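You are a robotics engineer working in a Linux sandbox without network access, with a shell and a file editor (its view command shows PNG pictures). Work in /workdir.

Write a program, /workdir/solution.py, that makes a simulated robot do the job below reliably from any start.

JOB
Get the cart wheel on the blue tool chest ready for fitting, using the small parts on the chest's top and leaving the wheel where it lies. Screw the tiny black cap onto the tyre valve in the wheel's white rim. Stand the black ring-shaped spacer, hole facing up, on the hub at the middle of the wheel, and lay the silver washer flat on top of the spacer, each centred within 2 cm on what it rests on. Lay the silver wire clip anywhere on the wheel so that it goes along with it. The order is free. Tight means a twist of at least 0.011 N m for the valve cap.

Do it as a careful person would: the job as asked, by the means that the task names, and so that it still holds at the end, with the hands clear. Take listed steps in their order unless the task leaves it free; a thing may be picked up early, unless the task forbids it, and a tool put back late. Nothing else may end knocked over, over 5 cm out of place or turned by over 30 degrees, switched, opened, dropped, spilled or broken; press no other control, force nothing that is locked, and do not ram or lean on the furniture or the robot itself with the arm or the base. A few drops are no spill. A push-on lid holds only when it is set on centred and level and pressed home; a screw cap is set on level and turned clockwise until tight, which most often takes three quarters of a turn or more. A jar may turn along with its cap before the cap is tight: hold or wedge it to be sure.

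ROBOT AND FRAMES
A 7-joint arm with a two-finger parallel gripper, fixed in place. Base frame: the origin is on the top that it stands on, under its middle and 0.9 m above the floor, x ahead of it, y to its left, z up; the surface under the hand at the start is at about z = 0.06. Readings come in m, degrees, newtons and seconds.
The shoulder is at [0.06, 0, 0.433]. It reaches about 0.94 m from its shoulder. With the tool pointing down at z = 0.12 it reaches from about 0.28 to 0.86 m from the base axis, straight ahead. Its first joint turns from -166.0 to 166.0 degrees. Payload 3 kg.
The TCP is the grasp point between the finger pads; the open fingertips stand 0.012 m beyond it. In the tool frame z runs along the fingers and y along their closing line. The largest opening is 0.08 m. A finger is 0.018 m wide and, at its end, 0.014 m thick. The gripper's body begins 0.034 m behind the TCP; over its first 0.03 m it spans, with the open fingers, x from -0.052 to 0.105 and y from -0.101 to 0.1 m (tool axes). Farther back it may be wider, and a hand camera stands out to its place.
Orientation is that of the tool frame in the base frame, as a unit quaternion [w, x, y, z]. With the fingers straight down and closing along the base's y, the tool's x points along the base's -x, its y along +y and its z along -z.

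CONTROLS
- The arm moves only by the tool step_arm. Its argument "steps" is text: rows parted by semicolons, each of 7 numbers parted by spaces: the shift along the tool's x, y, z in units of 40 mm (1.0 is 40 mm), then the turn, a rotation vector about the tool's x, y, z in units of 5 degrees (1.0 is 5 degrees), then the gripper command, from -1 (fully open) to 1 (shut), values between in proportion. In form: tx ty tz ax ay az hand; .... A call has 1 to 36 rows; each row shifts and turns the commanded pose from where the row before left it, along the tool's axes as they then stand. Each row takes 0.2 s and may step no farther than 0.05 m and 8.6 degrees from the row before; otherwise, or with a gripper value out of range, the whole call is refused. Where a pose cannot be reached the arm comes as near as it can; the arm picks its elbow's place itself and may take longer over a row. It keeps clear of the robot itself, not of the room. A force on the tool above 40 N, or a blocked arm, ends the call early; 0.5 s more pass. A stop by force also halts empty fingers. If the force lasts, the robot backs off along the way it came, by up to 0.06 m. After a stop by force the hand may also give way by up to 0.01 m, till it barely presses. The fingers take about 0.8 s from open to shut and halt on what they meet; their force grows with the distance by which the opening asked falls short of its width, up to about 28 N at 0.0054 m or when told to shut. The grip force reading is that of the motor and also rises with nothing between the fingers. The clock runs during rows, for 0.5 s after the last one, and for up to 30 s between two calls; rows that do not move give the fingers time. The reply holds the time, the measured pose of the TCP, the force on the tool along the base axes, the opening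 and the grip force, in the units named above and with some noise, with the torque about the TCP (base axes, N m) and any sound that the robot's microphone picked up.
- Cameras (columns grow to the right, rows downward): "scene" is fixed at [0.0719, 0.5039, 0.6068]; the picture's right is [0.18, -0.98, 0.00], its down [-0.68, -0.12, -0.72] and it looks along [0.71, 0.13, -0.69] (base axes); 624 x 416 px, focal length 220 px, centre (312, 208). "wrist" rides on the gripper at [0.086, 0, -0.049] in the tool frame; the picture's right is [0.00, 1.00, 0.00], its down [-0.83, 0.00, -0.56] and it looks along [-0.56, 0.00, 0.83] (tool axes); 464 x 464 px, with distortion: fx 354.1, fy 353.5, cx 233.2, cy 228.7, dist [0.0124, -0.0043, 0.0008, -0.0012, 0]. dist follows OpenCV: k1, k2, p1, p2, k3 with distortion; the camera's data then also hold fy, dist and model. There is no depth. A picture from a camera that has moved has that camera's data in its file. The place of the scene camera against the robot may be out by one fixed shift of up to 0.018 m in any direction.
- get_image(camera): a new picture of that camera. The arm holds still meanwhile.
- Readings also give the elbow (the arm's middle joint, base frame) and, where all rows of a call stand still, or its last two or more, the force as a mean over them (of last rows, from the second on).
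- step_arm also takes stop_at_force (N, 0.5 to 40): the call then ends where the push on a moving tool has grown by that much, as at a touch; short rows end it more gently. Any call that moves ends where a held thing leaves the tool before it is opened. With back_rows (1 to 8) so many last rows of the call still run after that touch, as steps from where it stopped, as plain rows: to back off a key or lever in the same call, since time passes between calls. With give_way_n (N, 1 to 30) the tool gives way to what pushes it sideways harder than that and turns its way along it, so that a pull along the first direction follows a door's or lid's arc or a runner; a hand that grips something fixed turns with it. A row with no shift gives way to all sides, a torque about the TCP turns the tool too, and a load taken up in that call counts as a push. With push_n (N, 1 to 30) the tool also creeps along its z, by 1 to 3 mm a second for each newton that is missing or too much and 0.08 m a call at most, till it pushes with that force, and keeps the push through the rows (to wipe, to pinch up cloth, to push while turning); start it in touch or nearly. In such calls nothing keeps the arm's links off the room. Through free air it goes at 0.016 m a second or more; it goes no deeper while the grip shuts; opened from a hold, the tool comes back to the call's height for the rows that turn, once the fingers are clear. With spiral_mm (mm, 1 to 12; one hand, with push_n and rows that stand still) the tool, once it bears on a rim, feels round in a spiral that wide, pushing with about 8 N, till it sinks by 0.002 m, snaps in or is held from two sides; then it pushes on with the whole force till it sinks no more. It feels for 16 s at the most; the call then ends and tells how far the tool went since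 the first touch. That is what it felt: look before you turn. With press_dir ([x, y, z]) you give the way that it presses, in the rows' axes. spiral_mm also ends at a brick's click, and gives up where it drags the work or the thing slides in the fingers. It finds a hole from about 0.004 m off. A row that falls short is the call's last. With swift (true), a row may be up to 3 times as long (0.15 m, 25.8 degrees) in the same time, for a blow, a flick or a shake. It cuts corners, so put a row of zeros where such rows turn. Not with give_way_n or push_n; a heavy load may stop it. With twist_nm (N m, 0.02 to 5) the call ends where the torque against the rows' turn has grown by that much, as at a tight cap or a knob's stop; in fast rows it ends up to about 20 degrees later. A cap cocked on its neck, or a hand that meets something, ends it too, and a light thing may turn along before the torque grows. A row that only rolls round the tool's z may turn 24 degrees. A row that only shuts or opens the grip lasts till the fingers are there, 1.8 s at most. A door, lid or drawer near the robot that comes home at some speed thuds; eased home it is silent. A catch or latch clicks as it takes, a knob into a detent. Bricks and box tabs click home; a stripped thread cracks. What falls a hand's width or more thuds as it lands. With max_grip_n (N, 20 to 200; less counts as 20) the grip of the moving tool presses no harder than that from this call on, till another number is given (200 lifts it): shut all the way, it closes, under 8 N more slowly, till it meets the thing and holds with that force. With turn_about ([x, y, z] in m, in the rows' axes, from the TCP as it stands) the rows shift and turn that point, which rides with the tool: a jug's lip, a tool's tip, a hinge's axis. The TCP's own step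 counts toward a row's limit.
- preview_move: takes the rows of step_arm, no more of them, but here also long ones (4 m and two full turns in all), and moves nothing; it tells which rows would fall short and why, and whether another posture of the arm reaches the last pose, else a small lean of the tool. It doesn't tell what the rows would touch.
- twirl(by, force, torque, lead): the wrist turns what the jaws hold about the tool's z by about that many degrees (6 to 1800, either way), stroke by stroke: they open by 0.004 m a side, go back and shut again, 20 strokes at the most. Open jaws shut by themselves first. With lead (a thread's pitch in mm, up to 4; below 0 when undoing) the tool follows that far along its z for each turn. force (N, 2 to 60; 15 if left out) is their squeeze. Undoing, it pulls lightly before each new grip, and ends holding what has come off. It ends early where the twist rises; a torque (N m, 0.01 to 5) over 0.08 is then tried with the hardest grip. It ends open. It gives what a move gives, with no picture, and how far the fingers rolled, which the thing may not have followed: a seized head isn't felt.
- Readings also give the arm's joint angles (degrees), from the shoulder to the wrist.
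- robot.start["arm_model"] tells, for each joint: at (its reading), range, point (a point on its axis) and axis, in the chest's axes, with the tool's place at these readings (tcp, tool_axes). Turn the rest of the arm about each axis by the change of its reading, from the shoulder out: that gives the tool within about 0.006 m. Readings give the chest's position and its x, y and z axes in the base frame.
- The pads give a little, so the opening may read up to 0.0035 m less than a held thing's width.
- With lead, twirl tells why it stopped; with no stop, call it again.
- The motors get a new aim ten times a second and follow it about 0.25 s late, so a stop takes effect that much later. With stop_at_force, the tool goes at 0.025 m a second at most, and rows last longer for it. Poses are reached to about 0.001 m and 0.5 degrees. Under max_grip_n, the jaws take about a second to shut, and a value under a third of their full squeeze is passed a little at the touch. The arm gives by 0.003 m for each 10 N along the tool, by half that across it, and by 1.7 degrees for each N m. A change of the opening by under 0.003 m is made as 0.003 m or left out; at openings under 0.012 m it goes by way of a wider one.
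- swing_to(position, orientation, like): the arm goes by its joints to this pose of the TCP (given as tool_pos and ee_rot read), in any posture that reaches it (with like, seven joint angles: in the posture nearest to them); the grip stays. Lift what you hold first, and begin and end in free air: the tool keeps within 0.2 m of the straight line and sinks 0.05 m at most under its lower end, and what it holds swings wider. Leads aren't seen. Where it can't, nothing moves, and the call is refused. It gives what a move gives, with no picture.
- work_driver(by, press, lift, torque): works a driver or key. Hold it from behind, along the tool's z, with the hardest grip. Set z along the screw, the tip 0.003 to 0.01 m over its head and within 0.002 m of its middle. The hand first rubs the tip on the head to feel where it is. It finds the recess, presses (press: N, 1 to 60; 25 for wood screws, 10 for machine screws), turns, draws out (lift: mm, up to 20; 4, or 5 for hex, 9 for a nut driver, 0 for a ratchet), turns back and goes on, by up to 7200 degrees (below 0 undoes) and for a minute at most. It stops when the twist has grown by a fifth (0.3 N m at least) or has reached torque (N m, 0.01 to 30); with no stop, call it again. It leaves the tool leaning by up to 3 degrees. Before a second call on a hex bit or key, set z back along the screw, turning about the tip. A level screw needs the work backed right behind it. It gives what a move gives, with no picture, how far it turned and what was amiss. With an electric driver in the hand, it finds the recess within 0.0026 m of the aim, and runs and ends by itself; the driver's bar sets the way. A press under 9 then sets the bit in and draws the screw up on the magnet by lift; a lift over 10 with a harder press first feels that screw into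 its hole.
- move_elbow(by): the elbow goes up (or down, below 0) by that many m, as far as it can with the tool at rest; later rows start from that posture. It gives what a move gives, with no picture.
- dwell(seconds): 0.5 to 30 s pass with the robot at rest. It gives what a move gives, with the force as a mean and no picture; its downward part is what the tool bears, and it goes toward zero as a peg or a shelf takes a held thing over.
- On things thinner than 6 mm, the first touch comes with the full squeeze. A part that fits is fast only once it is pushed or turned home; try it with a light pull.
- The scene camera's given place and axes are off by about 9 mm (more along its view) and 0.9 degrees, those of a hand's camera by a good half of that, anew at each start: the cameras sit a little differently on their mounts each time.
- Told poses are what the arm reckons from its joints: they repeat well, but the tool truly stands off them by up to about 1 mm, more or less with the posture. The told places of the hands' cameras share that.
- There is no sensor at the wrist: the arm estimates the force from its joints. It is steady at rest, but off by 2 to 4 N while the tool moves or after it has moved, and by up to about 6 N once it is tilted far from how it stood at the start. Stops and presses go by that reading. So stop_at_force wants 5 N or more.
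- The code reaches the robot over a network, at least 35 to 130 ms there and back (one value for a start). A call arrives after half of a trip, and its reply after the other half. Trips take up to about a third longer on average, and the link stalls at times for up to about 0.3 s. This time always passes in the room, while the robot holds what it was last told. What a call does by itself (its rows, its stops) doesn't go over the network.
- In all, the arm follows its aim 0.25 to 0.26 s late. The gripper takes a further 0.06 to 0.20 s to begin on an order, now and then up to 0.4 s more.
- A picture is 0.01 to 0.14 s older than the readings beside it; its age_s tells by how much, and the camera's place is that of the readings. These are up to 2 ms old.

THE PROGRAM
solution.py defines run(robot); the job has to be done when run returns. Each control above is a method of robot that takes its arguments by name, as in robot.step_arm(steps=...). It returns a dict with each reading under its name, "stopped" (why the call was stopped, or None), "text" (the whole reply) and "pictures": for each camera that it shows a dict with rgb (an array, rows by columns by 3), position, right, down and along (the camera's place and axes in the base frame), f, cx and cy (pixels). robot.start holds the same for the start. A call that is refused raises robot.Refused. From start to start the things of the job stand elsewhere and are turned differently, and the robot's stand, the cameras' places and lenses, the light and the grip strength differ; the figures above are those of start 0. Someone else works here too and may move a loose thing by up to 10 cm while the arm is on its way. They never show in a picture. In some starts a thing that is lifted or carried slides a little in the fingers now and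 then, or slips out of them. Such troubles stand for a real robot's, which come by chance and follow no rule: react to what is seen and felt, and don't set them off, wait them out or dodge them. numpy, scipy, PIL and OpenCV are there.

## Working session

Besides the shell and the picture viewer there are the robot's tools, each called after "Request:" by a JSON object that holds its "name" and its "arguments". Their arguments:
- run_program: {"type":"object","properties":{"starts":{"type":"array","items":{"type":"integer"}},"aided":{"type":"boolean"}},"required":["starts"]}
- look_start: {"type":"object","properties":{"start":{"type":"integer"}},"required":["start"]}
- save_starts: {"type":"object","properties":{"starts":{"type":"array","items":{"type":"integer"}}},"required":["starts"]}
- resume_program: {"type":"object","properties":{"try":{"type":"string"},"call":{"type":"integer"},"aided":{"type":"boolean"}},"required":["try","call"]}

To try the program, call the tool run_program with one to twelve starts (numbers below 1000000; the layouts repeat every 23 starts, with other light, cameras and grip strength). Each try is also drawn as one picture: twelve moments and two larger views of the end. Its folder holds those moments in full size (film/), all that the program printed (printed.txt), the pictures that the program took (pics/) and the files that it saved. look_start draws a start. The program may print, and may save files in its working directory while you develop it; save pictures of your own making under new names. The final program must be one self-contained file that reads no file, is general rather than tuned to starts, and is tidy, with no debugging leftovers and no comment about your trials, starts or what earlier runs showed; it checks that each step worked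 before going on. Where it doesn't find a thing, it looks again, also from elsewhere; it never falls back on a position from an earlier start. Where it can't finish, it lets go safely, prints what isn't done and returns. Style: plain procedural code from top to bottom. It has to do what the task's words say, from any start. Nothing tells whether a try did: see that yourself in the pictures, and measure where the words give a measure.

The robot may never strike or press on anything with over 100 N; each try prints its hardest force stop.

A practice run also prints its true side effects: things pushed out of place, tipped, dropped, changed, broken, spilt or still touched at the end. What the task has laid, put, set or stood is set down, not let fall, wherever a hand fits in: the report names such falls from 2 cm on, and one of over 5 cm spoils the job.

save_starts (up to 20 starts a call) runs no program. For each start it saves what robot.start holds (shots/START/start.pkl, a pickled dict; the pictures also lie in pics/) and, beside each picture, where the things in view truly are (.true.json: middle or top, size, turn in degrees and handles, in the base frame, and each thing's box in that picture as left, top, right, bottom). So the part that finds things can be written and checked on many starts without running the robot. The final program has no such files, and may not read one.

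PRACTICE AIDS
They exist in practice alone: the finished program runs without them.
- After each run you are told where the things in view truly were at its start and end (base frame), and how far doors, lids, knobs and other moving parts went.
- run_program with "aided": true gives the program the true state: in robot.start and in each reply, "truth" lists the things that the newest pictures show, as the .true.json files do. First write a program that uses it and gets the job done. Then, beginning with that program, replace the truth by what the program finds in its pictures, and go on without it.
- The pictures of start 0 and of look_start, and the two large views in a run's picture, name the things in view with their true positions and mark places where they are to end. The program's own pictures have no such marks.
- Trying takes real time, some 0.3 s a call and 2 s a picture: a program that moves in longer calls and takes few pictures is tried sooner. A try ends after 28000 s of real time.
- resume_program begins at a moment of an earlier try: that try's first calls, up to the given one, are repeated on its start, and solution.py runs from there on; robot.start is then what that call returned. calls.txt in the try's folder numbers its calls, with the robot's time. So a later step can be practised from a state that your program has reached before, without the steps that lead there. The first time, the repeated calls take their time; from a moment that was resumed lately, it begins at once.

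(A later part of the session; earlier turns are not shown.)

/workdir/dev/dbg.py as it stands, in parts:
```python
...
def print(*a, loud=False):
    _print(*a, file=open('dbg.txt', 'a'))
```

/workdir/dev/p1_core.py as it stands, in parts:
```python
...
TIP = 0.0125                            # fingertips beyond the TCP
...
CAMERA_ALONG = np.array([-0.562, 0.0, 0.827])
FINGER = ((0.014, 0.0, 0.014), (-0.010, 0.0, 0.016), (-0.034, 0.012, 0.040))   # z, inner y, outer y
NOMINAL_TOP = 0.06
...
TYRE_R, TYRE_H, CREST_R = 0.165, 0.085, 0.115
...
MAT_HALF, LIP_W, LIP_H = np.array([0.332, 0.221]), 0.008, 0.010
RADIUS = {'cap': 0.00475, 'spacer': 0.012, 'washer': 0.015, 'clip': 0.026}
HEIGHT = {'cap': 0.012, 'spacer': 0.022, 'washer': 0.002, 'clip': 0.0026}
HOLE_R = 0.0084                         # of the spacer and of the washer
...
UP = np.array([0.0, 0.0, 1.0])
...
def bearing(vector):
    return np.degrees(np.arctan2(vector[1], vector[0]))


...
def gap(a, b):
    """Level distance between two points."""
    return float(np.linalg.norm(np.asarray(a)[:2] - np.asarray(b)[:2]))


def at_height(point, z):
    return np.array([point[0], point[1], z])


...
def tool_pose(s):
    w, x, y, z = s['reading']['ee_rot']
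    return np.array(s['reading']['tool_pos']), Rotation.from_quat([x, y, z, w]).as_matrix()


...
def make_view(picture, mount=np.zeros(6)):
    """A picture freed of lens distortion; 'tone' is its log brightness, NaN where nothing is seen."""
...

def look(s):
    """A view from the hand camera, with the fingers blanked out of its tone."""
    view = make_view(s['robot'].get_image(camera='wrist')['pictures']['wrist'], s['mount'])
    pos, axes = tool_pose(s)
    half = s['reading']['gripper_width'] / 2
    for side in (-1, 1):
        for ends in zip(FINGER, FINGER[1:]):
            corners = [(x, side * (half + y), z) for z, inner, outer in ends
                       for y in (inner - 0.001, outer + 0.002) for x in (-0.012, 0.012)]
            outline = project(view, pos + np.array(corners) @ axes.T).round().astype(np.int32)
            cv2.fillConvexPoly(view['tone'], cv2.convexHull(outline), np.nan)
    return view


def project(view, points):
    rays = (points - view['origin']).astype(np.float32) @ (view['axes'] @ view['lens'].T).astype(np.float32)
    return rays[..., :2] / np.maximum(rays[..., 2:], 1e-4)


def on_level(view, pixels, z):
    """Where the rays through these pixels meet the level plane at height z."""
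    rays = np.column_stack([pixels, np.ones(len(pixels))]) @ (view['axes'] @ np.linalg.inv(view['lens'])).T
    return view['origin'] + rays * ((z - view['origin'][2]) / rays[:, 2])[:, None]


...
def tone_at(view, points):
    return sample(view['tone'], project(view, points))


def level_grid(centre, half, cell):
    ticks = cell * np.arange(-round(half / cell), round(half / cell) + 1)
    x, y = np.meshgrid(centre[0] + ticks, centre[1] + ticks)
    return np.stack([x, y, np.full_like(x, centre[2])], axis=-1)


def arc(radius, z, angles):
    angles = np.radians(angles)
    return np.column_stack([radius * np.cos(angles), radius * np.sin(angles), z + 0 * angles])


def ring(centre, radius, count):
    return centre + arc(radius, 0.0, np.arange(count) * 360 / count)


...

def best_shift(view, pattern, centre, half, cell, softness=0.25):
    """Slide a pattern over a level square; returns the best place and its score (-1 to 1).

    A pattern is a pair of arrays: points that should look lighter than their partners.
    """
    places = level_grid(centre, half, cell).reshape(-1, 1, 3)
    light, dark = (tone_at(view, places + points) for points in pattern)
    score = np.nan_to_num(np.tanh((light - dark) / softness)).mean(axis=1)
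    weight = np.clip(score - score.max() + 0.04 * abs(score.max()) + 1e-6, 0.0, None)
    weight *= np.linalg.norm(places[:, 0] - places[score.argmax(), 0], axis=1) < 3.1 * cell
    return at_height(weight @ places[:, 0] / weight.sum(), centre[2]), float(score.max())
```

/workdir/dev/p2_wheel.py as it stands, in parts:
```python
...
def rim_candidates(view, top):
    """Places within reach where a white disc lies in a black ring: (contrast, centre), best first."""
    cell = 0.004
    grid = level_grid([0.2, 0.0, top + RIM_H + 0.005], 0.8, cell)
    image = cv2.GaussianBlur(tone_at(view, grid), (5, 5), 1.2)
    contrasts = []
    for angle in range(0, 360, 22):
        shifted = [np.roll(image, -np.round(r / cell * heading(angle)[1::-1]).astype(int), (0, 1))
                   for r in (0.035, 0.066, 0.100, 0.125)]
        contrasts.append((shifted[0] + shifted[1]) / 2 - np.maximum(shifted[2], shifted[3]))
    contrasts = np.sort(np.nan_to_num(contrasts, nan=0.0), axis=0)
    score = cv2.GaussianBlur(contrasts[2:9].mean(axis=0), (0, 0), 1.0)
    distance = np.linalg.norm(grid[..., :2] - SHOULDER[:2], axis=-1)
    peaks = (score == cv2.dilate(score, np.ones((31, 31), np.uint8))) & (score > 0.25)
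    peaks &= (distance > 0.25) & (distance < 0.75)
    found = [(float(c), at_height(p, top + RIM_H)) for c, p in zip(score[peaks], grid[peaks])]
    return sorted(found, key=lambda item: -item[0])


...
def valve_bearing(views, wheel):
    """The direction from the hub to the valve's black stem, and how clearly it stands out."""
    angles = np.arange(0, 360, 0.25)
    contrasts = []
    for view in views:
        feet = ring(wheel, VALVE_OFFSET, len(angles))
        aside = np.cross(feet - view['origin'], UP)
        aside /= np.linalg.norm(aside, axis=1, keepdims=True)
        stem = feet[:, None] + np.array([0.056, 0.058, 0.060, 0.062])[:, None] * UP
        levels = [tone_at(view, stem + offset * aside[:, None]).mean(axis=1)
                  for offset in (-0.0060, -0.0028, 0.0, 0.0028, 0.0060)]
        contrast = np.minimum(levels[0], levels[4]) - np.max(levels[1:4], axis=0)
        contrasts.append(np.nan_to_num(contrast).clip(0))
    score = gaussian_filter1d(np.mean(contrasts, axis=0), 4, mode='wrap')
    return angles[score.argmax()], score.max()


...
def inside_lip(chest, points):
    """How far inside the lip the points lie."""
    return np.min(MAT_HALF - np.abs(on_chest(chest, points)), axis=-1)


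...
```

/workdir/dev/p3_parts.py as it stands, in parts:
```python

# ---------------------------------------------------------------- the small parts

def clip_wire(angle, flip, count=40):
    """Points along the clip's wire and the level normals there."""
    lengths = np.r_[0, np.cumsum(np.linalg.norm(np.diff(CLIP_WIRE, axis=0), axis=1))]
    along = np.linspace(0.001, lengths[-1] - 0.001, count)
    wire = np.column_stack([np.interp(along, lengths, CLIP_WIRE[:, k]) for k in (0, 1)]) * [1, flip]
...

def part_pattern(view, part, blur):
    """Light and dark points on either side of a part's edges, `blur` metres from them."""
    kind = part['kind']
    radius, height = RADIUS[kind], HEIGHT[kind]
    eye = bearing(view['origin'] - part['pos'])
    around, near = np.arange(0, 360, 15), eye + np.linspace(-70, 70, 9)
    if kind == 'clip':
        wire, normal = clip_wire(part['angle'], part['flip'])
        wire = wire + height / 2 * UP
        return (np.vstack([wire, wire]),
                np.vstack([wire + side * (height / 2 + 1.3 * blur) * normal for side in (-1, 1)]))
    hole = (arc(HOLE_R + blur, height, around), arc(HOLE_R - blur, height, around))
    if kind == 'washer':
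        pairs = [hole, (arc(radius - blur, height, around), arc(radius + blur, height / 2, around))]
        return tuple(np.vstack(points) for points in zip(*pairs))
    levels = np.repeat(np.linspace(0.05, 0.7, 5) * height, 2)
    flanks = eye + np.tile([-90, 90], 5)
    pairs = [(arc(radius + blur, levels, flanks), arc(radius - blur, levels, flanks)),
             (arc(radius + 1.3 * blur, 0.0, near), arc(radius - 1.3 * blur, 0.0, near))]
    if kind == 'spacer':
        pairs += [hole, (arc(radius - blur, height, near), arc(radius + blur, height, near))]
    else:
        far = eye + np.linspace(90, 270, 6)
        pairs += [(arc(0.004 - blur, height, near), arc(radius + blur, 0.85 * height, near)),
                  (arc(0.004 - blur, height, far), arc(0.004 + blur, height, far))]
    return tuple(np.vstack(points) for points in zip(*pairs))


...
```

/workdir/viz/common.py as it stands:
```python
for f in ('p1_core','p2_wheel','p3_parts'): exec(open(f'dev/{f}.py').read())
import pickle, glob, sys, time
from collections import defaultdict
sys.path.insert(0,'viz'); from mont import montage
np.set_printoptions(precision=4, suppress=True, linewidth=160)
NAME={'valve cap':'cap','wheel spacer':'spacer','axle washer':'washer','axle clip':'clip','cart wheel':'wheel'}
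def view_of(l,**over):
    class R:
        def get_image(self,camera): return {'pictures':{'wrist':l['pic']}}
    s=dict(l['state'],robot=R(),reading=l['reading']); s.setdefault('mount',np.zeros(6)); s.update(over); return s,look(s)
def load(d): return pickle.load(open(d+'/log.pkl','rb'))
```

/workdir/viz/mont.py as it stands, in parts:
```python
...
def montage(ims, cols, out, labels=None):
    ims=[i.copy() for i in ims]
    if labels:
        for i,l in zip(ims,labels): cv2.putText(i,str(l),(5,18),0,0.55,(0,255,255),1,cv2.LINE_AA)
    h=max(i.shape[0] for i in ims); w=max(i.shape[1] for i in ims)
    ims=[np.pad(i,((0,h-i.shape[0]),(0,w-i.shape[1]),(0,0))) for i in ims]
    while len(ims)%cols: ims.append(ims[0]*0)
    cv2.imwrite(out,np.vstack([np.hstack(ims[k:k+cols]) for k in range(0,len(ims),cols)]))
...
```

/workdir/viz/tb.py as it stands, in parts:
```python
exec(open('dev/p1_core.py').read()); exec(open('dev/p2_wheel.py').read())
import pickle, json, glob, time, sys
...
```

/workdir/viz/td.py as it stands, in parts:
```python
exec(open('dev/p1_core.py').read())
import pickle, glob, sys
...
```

View /workdir/viz/m.png

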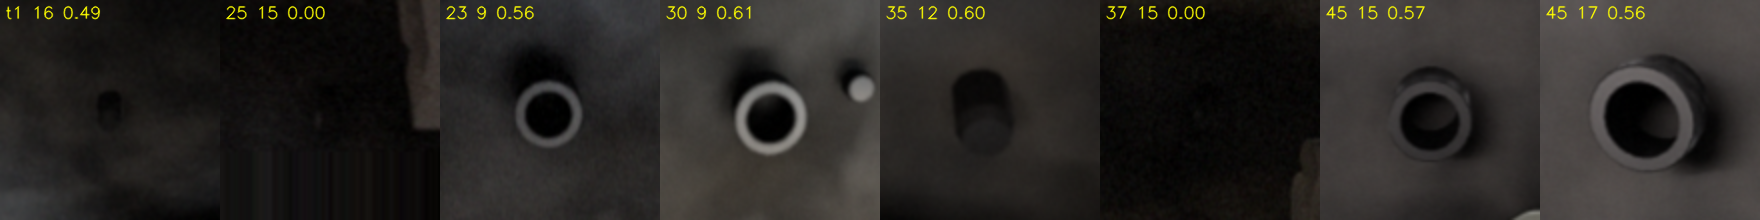

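View /workdir/viz/m2.png

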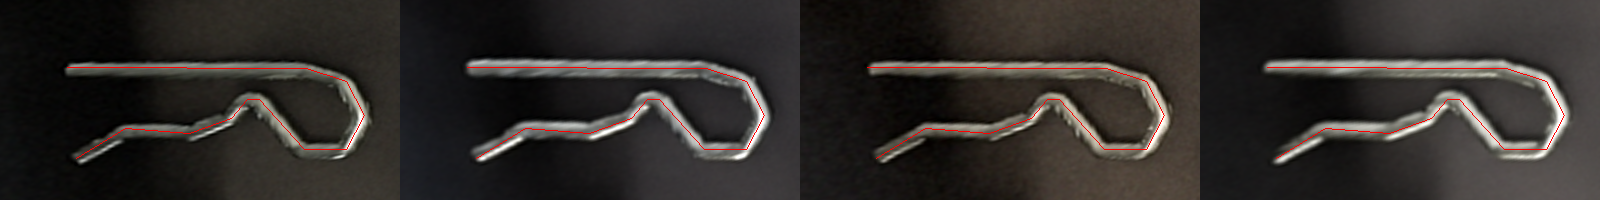

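```bash
cd /workdir && python - <<'E'
c=open('dev/p1_core.py').read()
a=c.index('def look(s):'); b=c.index('def project(')
c=c[:a]+'''def blank(view, points):
    """The view without the convex solid that these points span."""
    ahead = points[(points - view['origin']) @ view['axes'][:, 2] > 0.015]
    if len(ahead) < 3:
        return view
    outline = cv2.convexHull(project(view, ahead).round().astype(np.int32))
    return dict(view, tone=cv2.fillConvexPoly(view['tone'].copy(), outline, np.nan))


def look(s):
    """A view from the hand camera, without the fingers."""
    view = make_view(s['robot'].get_image(camera='wrist')['pictures']['wrist'], s['mount'])
    pos, axes = tool_pose(s)
    half = s['reading']['gripper_width'] / 2
    for side in (-1, 1):
        for ends in zip(FINGER, FINGER[1:]):
            corners = [(x, side * (half + y), z + 0.0015) for z, inner, outer in ends
                       for y in (inner - 0.001, outer + 0.002) for x in (-0.012, 0.012)]
            view = blank(view, pos + np.array(corners) @ axes.T)
    return view


'''+c[b:]
c=c.replace("FINGER = ((0.014, 0.0, 0.014),","FINGER = ((TIP, 0.0, 0.014),")
c=c.replace("RADIUS = {'cap': 0.00475, 'spacer': 0.012, 'washer': 0.015, 'clip': 0.026}","RADIUS = {'cap': 0.00475, 'spacer': 0.012, 'washer': 0.015, 'clip': 0.0065}   # clip: half its waist")
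c=c.replace('''def best_shift(view, pattern, centre, half, cell, softness=0.25):
    """Slide a pattern over a level square; returns the best place and its score (-1 to 1).

    A pattern is a pair of arrays: points that should look lighter than their partners.
    """
    places = level_grid(centre, half, cell).reshape(-1, 1, 3)
    light, dark = (tone_at(view, places + points) for points in pattern)
    score = np.nan_to_num(np.tanh((light - dark) / softness)).mean(axis=1)
''','''def contrasts(view, pattern, places, softness):
    """How well each pair of a pattern holds at these places, from -1 to 1.

    A pattern is two arrays of points: those of the first should look lighter than their partners.
    """
    light, dark = (tone_at(view, places + points) for points in pattern)
    return np.nan_to_num(np.tanh((light - dark) / softness))


def best_shift(view, pattern, centre, half, cell, softness=0.25):
    """Slide a pattern over a level square; returns the best place and its score."""
    places = level_grid(centre, half, cell).reshape(-1, 1, 3)
    score = contrasts(view, pattern, places, softness).mean(axis=1)
''')
open('dev/p1_core.py','w').write(c)
w=open('dev/p2_wheel.py').read()
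w=w.replace("    contrasts = []\n    for angle in range(0, 360, 22)","    steps = []\n    for angle in range(0, 360, 22)").replace("        contrasts.append((shifted","        steps.append((shifted").replace("    contrasts = np.sort(np.nan_to_num(contrasts, nan=0.0), axis=0)\n    score = cv2.GaussianBlur(contrasts[2:9]","    steps = np.sort(np.nan_to_num(steps), axis=0)\n    score = cv2.GaussianBlur(steps[2:9]")
w=w.replace("    contrasts = []\n    for view in views:","    darkness = []\n    for view in views:").replace("contrasts.append(np.nan_to_num(contrast)","darkness.append(np.nan_to_num(contrast)").replace("np.mean(contrasts, axis=0), 4","np.mean(darkness, axis=0), 4")
open('dev/p2_wheel.py','w').write(w)

p=open('dev/p3_parts.py').read()
a=p.index('def part_pattern(')
p=p[:a]+'''def outline(part):
    """Level discs that cover a part: their centres and their radius."""
    if part['kind'] == 'clip':
        return part['pos'] + clip_wire(part['angle'], part['flip'], 20)[0], 0.002
    return part['pos'][None], RADIUS[part['kind']]


def part_pattern(view, part, blur):
    """Light and dark points on either side of a part's edges, `blur` metres from them."""
    kind = part['kind']
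    radius, height = RADIUS[kind], HEIGHT[kind]
    sight = view['origin'] - part['pos']
    around = np.arange(0, 360, 15)
    hole = (arc(HOLE_R + blur, height, around), arc(HOLE_R - blur, height, around))
    if kind == 'clip':
        wire, normal = clip_wire(part['angle'], part['flip'])
        wire = wire + height / 2 * UP
        pairs = [(wire, wire + side * (height / 2 + 1.3 * blur) * normal) for side in (-1, 1)]
    elif kind == 'washer':
        pairs = [hole, (arc(radius - blur, height, around), arc(radius + blur, height / 2, around))]
    else:
        # A black cylinder: its side is darker than both its top and the ground.
        near, far = bearing(sight) + np.linspace(-70, 70, 9), bearing(sight) + np.linspace(90, 270, 6)
        levels, flanks = np.repeat(np.linspace(0.05, 0.7, 5) * height, 2), bearing(sight) + np.tile([-90, 90], 5)
        flat = radius if kind == 'spacer' else radius - 0.00075
        pairs = [(arc(flat - blur, height, near), arc(radius + blur, height - 2 * (radius - flat), near))]
        if kind == 'spacer':
            pairs += [hole, (arc(radius + 0.008, 0.0, near), arc(HOLE_R - 1.5 * blur, height, near + 180))]
        else:
            pairs += [(arc(flat - blur, height, far), arc(flat + blur, height, far))]
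        if kind == 'cap' or np.hypot(*sight[:2]) > 0.3 * sight[2]:
            pairs += [(arc(radius + blur, levels, flanks), arc(radius - blur, levels, flanks)),
                      (arc(radius + 1.3 * blur, 0.0, near), arc(radius - 1.3 * blur, 0.0, near))]
    return tuple(np.vstack(points) for points in zip(*pairs))


def match_part(view, kind, place, half):
    """The best fit of a kind of part within `half` metres of a place on a level surface."""
    pixel = np.linalg.norm(view['origin'] - place) / view['lens'][0, 0]
    blur = max(1.6 * pixel, 0.0007)
    soft = dict(view, tone=cv2.GaussianBlur(view['tone'], (0, 0), max(0.0008 / pixel, 0.3)))
    part = {'kind': kind, 'pos': place, 'angle': 0.0, 'flip': 1}
    stages = [(soft, max(blur, 0.0015), half, 0.0015, range(0, 360, 9)),
              (view, blur, 0.0024, 0.0006, range(-6, 7, 3)), (view, blur, 0.0008, 0.0002, range(-2, 3))]
    for seen, offset, span, cell, turns in stages:
        trials = [part]
        if kind == 'clip':
            flips = (-1, 1) if seen is soft else (part['flip'],)
            trials = [dict(part, angle=part['angle'] + turn, flip=flip) for turn in turns for flip in flips]
        fits = [best_shift(seen, part_pattern(view, trial, offset), part['pos'], span, cell, 0.6) for trial in trials]
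        best = np.argmax([score for _, score in fits])
        part = dict(trials[best], pos=fits[best][0])
    held = np.sort(contrasts(view, part_pattern(view, part, blur), part['pos'], 0.25))
    if kind in ('washer', 'clip'):
        held = held[:len(held) // 2]
    return dict(part, score=float(held.mean()))


def spots(s, view, light):
    """Places on the mat that are lighter, or darker, than their surroundings."""
    cell = 0.0015
    grid = level_grid(at_height(s['chest'], s['top']), 0.41, cell)
    tone = tone_at(view, grid)
    clear = np.isfinite(tone) & (inside_lip(s['chest'], grid) > 0.004)
    if not clear.any():
        return []
    tone[~clear] = np.median(tone[clear])
    excess = tone - cv2.medianBlur((tone * 40).astype(np.uint8), 41) / 40.0
    excess = np.clip(excess if light else -excess, 0.0, 1.0) * clear
    strength = cv2.GaussianBlur(excess, (0, 0), (0.009 if light else 0.003) / cell)
    peaks = (strength == cv2.dilate(strength, np.ones((15, 15), np.uint8))) & (strength > 0.07) & clear
    return list(grid[peaks][np.argsort(-strength[peaks])[:3 if light else 8]])


def parts_in_view(s, view, kinds):
    """The parts of these kinds that a view shows on the mat."""
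    tyre = ((0.0, 0.135), (0.02, 0.169), (0.07, 0.169), (TYRE_H, 0.14))
    view = blank(view, np.vstack([ring(s['wheel'] + z * UP, radius, 72) for z, radius in tyre]))
    found = {}
    for kind in (k for k in ('washer', 'spacer', 'clip', 'cap') if k in kinds):
        fits = [match_part(view, kind, place, SEARCH[kind]) for place in spots(s, view, kind in ('washer', 'clip'))]
        fits = [fit for fit in fits if inside_lip(s['chest'], fit['pos']) > RADIUS[kind] - 0.002]
        part = max(fits, key=lambda fit: fit['score'], default=None)
        if part and part['score'] > LEAST_SCORE[kind]:
            found[kind] = part
            centres, radius = outline(part)
            view = blank(view, np.vstack([ring(centre + z * UP, radius + 0.002, 16)
                                          for centre in centres for z in (0.0, HEIGHT[kind])]))
    return found
'''
p=p.replace("# ---------------------------------------------------------------- the small parts\n","""# ---------------------------------------------------------------- the small parts

SEARCH = {'cap': 0.012, 'spacer': 0.024, 'washer': 0.018, 'clip': 0.03}     # from a spot to a part's middle
LEAST_SCORE = {'cap': 0.45, 'spacer': 0.55, 'washer': 0.6, 'clip': 0.5}

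""")
open('dev/p3_parts.py','w').write(p)
E
cat > viz/te.py <<'E'
exec(open('viz/common.py').read())
true=defaultdict(list); false=defaultdict(list); t0=time.time(); n=0; ims=[]; labs=[]
_m=match_part; ALL=[]
def match_part(*a):
    r=_m(*a); ALL.append(r); return r
def crop(v,p,lab):
    px=project(v,np.array([p]))[0]; im=cv2.getRectSubPix(((v['rgb']/255)**.6*255).astype(np.uint8),(110,110),tuple(map(float,px)))
    ims.append(cv2.resize(im[:,:,::-1],None,fx=2,fy=2)); labs.append(lab)
for d in sorted(glob.glob(sys.argv[1])):
    L=load(d); T={}
    for i,l in enumerate(L):
        for t in l['truth']:
            if t['name'] in NAME and t['name']!='cart wheel': T[NAME[t['name']]]=t
        if 'chest' not in l['state']: continue
        s,v=view_of(l,chest=L[-1]['state']['chest']); n+=1
        best={}; ALL.clear(); parts_in_view(s,v,RADIUS)
        for m in ALL:
            k=m['kind']
            if k in T and gap(m['pos'],T[k]['centre'])<0.007: best[k]=max(best.get(k,(-1,)),(round(m['score'],2),round(1000*gap(m['pos'],T[k]['centre']),1),d[-2:],i))
            elif inside_lip(s['chest'],m['pos'])>RADIUS[k]-.002:
                false[k].append((round(m['score'],2),d[-2:],i,min((round(gap(m['pos'],t['centre'])*1000),kk) for kk,t in T.items())))
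                if m['score']>LEAST_SCORE[k]+.05: crop(v,m['pos'],'F %s %s %d %.2f'%(k,d[-2:],i,m['score']))
        vv=blank(v,np.vstack([ring(s['wheel']+z*UP,.169,72) for z in (0,.075)]))
        for k,t in T.items():
            if np.isfinite(tone_at(vv,np.vstack([ring(at_height(t['centre'],.06+z),(RADIUS[k] if k!='clip' else .026)+.004,8) for z in (0,HEIGHT[k])]))).all():
                true[k].append(best.get(k,(0,0,d[-2:],i)))
                if true[k][-1][0]<LEAST_SCORE[k]+.05: crop(v,t['centre'],'%s %s %d %.2f'%(k,d[-2:],i,true[k][-1][0]))
print('s/view',(time.time()-t0)/n)
for k in true:
    print(k,len(true[k]),'median',np.median([t[0] for t in true[k]]),'err',np.percentile([t[1] for t in true[k]],[50,90,100]),'\n  low',[' '.join(map(str,t)) for t in sorted(true[k])[:6]],'\n  false',[' '.join(map(str,t)) for t in sorted(false[k])[::-1][:6]])
if ims: montage(ims[:32],8,'viz/m.png',labs)
E
python viz/te.py 'runs/01[34]_*'
```

```text
s/view 2.21442900934527
clip 46 median 1.0 err [3.75 5.   5.7 ] 
  low ['0 0 26 14', '0 0 26 17', '0 0 34 13', '0 0 34 14', '0 0 t1 15', '0.98 3.3 30 13'] 
  false ["0.01 35 10 (78, 'spacer')", "0.01 31 13 (12, 'clip')", "0.0 25 7 (102, 'cap')", "-0.01 45 16 (79, 'spacer')", "-0.01 35 11 (317, 'cap')", "-0.01 34 7 (99, 'cap')"]
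spacer 58 median 0.9 err [1.3  2.53 3.7 ] 
  low ['0.68 1.4 25 16', '0.72 1.3 37 15', '0.73 0.4 45 16', '0.74 0.7 45 18', '0.74 3.1 35 15', '0.76 0.2 37 9'] 
  false ["0.51 23 7 (192, 'clip')", "0.5 26 7 (190, 'washer')", "0.5 26 7 (190, 'washer')", "0.49 37 7 (197, 'clip')", "0.49 25 7 (192, 'clip')", "0.48 30 7 (196, 'clip')"]
cap 54 median 0.76 err [1.2  2.67 3.2 ] 
  low ['0 0 25 15', '0 0 37 15', '0.48 0.8 t1 16', '0.59 1.4 35 12', '0.63 1.0 43 15', '0.64 0.2 45 12'] 
  false ["0.6 35 16 (5, 'washer')", "0.59 26 8 (9, 'clip')", "0.58 26 8 (9, 'clip')", "0.56 t1 18 (15, 'spacer')", "0.55 31 14 (3, 'washer')", "0.54 t1 15 (17, 'clip')"]
washer 68 median 0.99 err [1.05 2.   2.9 ] 
  low ['0.89 1.3 37 13', '0.9 0.7 43 13', '0.92 0.4 43 18', '0.92 0.8 45 10', '0.94 0.4 30 18', '0.95 1.4 34 10'] 
  false ["0.55 25 9 (12, 'spacer')", "0.54 35 10 (15, 'spacer')", "0.47 26 10 (13, 'spacer')", "0.46 43 10 (12, 'spacer')", "0.44 37 9 (10, 'spacer')", "0.43 31 10 (11, 'spacer')"]
```

View /workdir/viz/m.png

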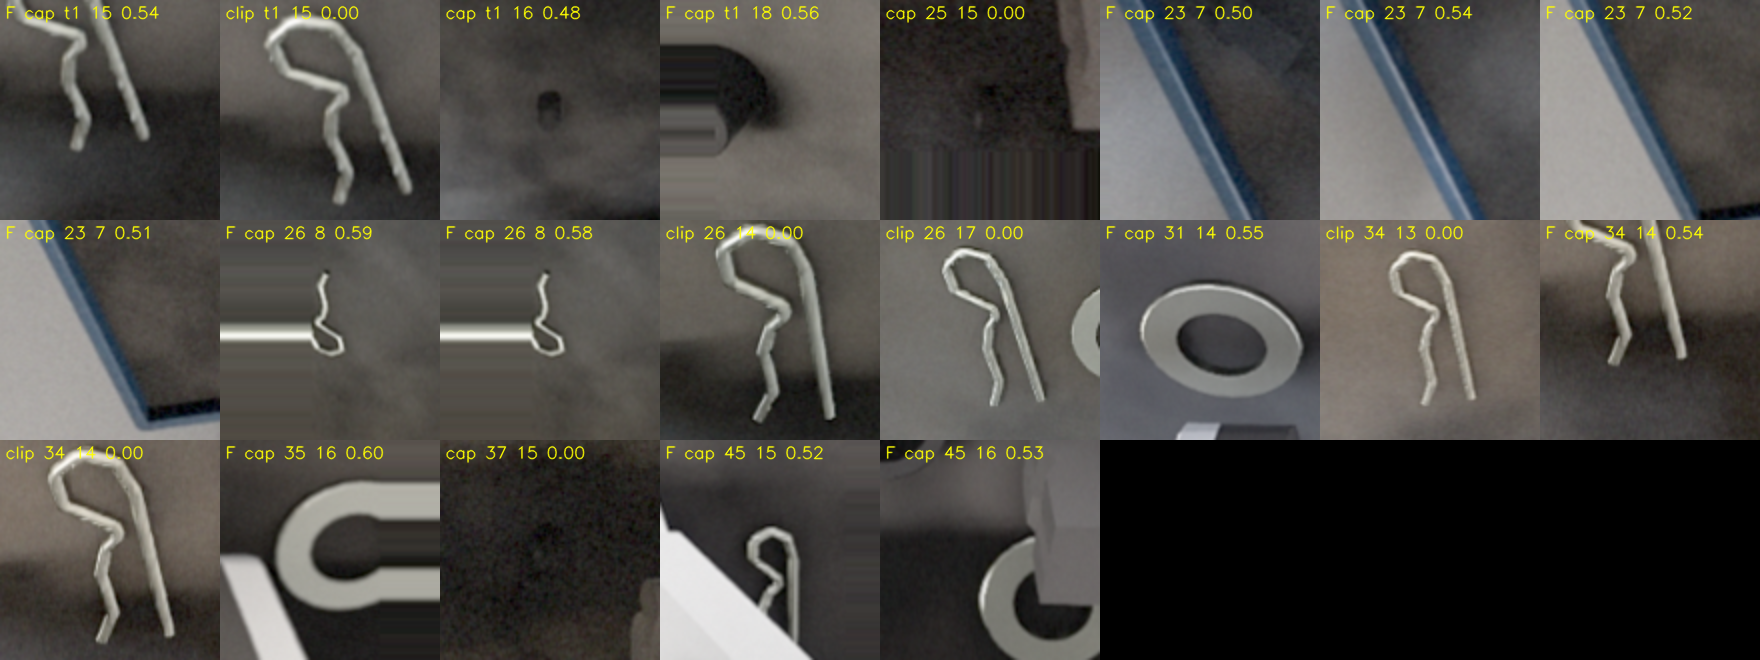

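```bash
cd /workdir && cat > viz/ti.py <<'E'
exec(open('viz/common.py').read())
for d,i in (('014_start26',14),('014_start26',17),('014_start34',13),('014_start34',14),('013_start1',15)):
    L=load('runs/'+d); l=L[i]; s,v=view_of(l,chest=L[-1]['state']['chest']); t=[t for t in l['truth'] if t['name']=='axle clip'][0]
    tyre = ((0.0, 0.135), (0.02, 0.169), (0.07, 0.169), (TYRE_H, 0.14))
    v = blank(v, np.vstack([ring(s['wheel'] + z * UP, radius, 72) for z, radius in tyre]))
    for p in spots(s,v,True):
        m=match_part(v,'clip',p,0.03); print(d,i,(p-t['centre'])[:2]*1000,(m['pos']-t['centre'])[:2]*1000,m['angle'],m['flip'],round(m['score'],2))
E
python viz/ti.py
```

```text
014_start26 14 [ 24.0744 -31.9425] [ 0.0598 -4.5304] 45.0 1 1.0
014_start26 14 [-139.4256   35.5575] [-111.9037   37.3944] 0.0 -1 -0.05
014_start26 14 [-97.4256  41.5575] [-69.5489  54.4436] 213.0 -1 -0.04
014_start26 17 [ 22.5744 -31.9425] [-0.5005 -4.0628] 45.0 1 0.99
014_start26 17 [  7.5744 -69.4425] [  4.4268 -37.6561] 7.0 1 -0.11
014_start26 17 [-73.4256 -84.4425] [-90.0864 -90.8599] 290.0 -1 -0.36
014_start34 13 [-38.5105 102.2728] [-30.1926  94.4956] 146.0 -1 -0.11
014_start34 13 [-209.5105   43.7728] [-199.7055   44.057 ] 8.0 1 -0.03
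014_start34 13 [  4.9895 118.7728] [-27.195  102.3295] 232.0 -1 -0.07
014_start34 14 [-133.0105   49.7728] [-100.9566   57.1728] 196.0 1 -0.05
014_start34 14 [37.9895 84.2728] [ 8.1895 63.2728] 0.0 1 -0.03
014_start34 14 [-55.0105  66.2728] [-42.6441  42.7091] 131.0 1 -0.11
013_start1 15 [-46.8711 127.1306] [-19.4827  97.9104] 280.0 1 -0.03
013_start1 15 [88.1289 23.6306] [82.2289  9.4306] 67.0 -1 -0.03
013_start1 15 [ 7.1289 86.6306] [-6.5794 58.0931] 67.0 1 -0.05
```

```bash
cd /workdir && python - <<'E'
p=open('dev/p3_parts.py').read()
a=p.index("    held = np.sort(contrasts(view")
p=p[:a]+'''    held = np.sort(contrasts(view, part_pattern(view, part, blur), part['pos'], 0.25))
    score = held[:len(held) // 2].mean() if kind in SILVER else held.mean()
    if kind == 'cap':
        eye, turns = bearing(view['origin'] - place), np.linspace(-165, 165, 12)
        ground = arc(0.01, HEIGHT[kind] * (abs(turns) > 90), eye + turns)
        side = arc(RADIUS[kind], HEIGHT[kind] / 2, eye + turns / 4)
        score = min(score, np.percentile(contrasts(view, (ground, side), part['pos'], 0.15), 30))
    return dict(part, score=float(score))


def spots(view, grid, kind):
    """The places on a level grid where something as small and as light or dark as this part shows."""
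    width, spread, count = SPOT[kind]
    tone = tone_at(view, grid)
    seen = np.isfinite(tone)
    image = np.where(seen, tone if kind in SILVER else -tone, 9.0)
    excess = cv2.morphologyEx(image, cv2.MORPH_TOPHAT, np.ones((width, width), np.uint8))
    strength = cv2.GaussianBlur(np.clip(excess - 0.1, 0.0, 0.5) * seen, (0, 0), spread)
    peaks = (strength == cv2.dilate(strength, np.ones((15, 15), np.uint8))) & (strength > 0.015)
    return grid[peaks][np.argsort(-strength[peaks])[:count]]


def parts_on_mat(s, view, kinds):
    """The parts of these kinds that a view shows on the chest's mat."""
    tyre = ((0.0, 0.135), (0.02, 0.169), (0.07, 0.169), (TYRE_H, 0.14))
    view = blank(view, np.vstack([ring(s['wheel'] + z * UP, radius, 72) for z, radius in tyre]))
    rows, columns = np.indices(view['tone'].shape)
    for z in (0.0, LIP_H):
        ground = on_level(view, np.column_stack([columns.ravel(), rows.ravel()]), s['top'] + z)
        view['tone'] = np.where(inside_lip(s['chest'], ground).reshape(rows.shape) > 0.002, view['tone'], np.nan)
    grid = level_grid(at_height(s['chest'], s['top']), 0.41, 0.0015)
    found = {}
    for kind in (k for k in ('washer', 'spacer', 'clip', 'cap') if k in kinds):
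        for place in spots(view, grid, kind):
            part = match_part(view, kind, place, SEARCH[kind])
            if part['score'] > found.get(kind, {'score': LEAST_SCORE[kind]})['score']:
                found[kind] = part
            if part['score'] > 0.9:
                break
        if kind in found:
            centres, radius = outline(found[kind])
            view = blank(view, np.vstack([ring(centre + z * UP, radius + 0.002, 16)
                                          for centre in centres for z in (0.0, HEIGHT[kind])]))
    return found
'''
p=p.replace("SEARCH = {","SILVER = ('washer', 'clip')\nSPOT = {'cap': (13, 2, 8), 'spacer': (27, 5, 6), 'washer': (9, 8, 4), 'clip': (5, 8, 3)}   # cells, cells, count\nSEARCH = {")
open('dev/p3_parts.py','w').write(p)
E
sed -i 's/parts_in_view/parts_on_mat/' viz/te.py; python viz/te.py 'runs/01[34]_*'
```

```text
s/view 0.7105556015045412
clip 46 median 1.0 err [4.  5.1 5.7] 
  low ['0.98 3.3 30 13', '0.99 2.0 37 7', '0.99 2.7 35 7', '0.99 3.1 35 13', '0.99 3.3 30 14', '0.99 3.3 43 7'] 
  false ["0.0 34 8 (13, 'clip')", "-0.01 25 15 (14, 'cap')", "-0.02 37 17 (77, 'washer')", "-0.04 37 12 (14, 'spacer')", "-0.05 37 11 (110, 'washer')", "-0.05 35 16 (11, 'washer')"]
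spacer 58 median 0.9 err [1.25 2.46 3.7 ] 
  low ['0 0 35 16', '0.68 1.4 25 16', '0.73 0.4 45 16', '0.73 1.3 37 15', '0.74 0.7 45 18', '0.74 3.0 35 15'] 
  false ["0.44 37 9 (13, 'cap')", "0.43 25 14 (11, 'clip')", "0.42 34 9 (14, 'cap')", "0.42 34 9 (14, 'cap')", "0.42 31 9 (15, 'cap')", "0.42 30 12 (22, 'spacer')"]
cap 54 median 0.76 err [1.35 2.6  3.2 ] 
  low ['0.46 1.4 37 15', '0.48 1.0 t1 16', '0.59 1.4 35 12', '0.63 1.0 43 15', '0.63 2.4 25 15', '0.64 0.2 45 12'] 
  false ["0.57 t1 18 (15, 'spacer')", "0.46 34 11 (83, 'cap')", "0.45 34 12 (106, 'cap')", "0.44 37 15 (61, 'cap')", "0.43 37 12 (21, 'spacer')", "0.43 35 18 (14, 'spacer')"]
washer 68 median 0.99 err [1.  2.  2.9] 
  low ['0.89 1.3 37 13', '0.9 0.7 43 13', '0.92 0.4 43 18', '0.92 0.8 45 10', '0.94 0.4 30 18', '0.95 1.4 34 10'] 
  false ["0.46 43 10 (12, 'spacer')", "0.35 34 8 (23, 'spacer')", "0.27 26 8 (23, 'spacer')", "0.24 26 9 (11, 'spacer')", "0.22 26 16 (18, 'spacer')", "0.21 30 11 (11, 'spacer')"]
```

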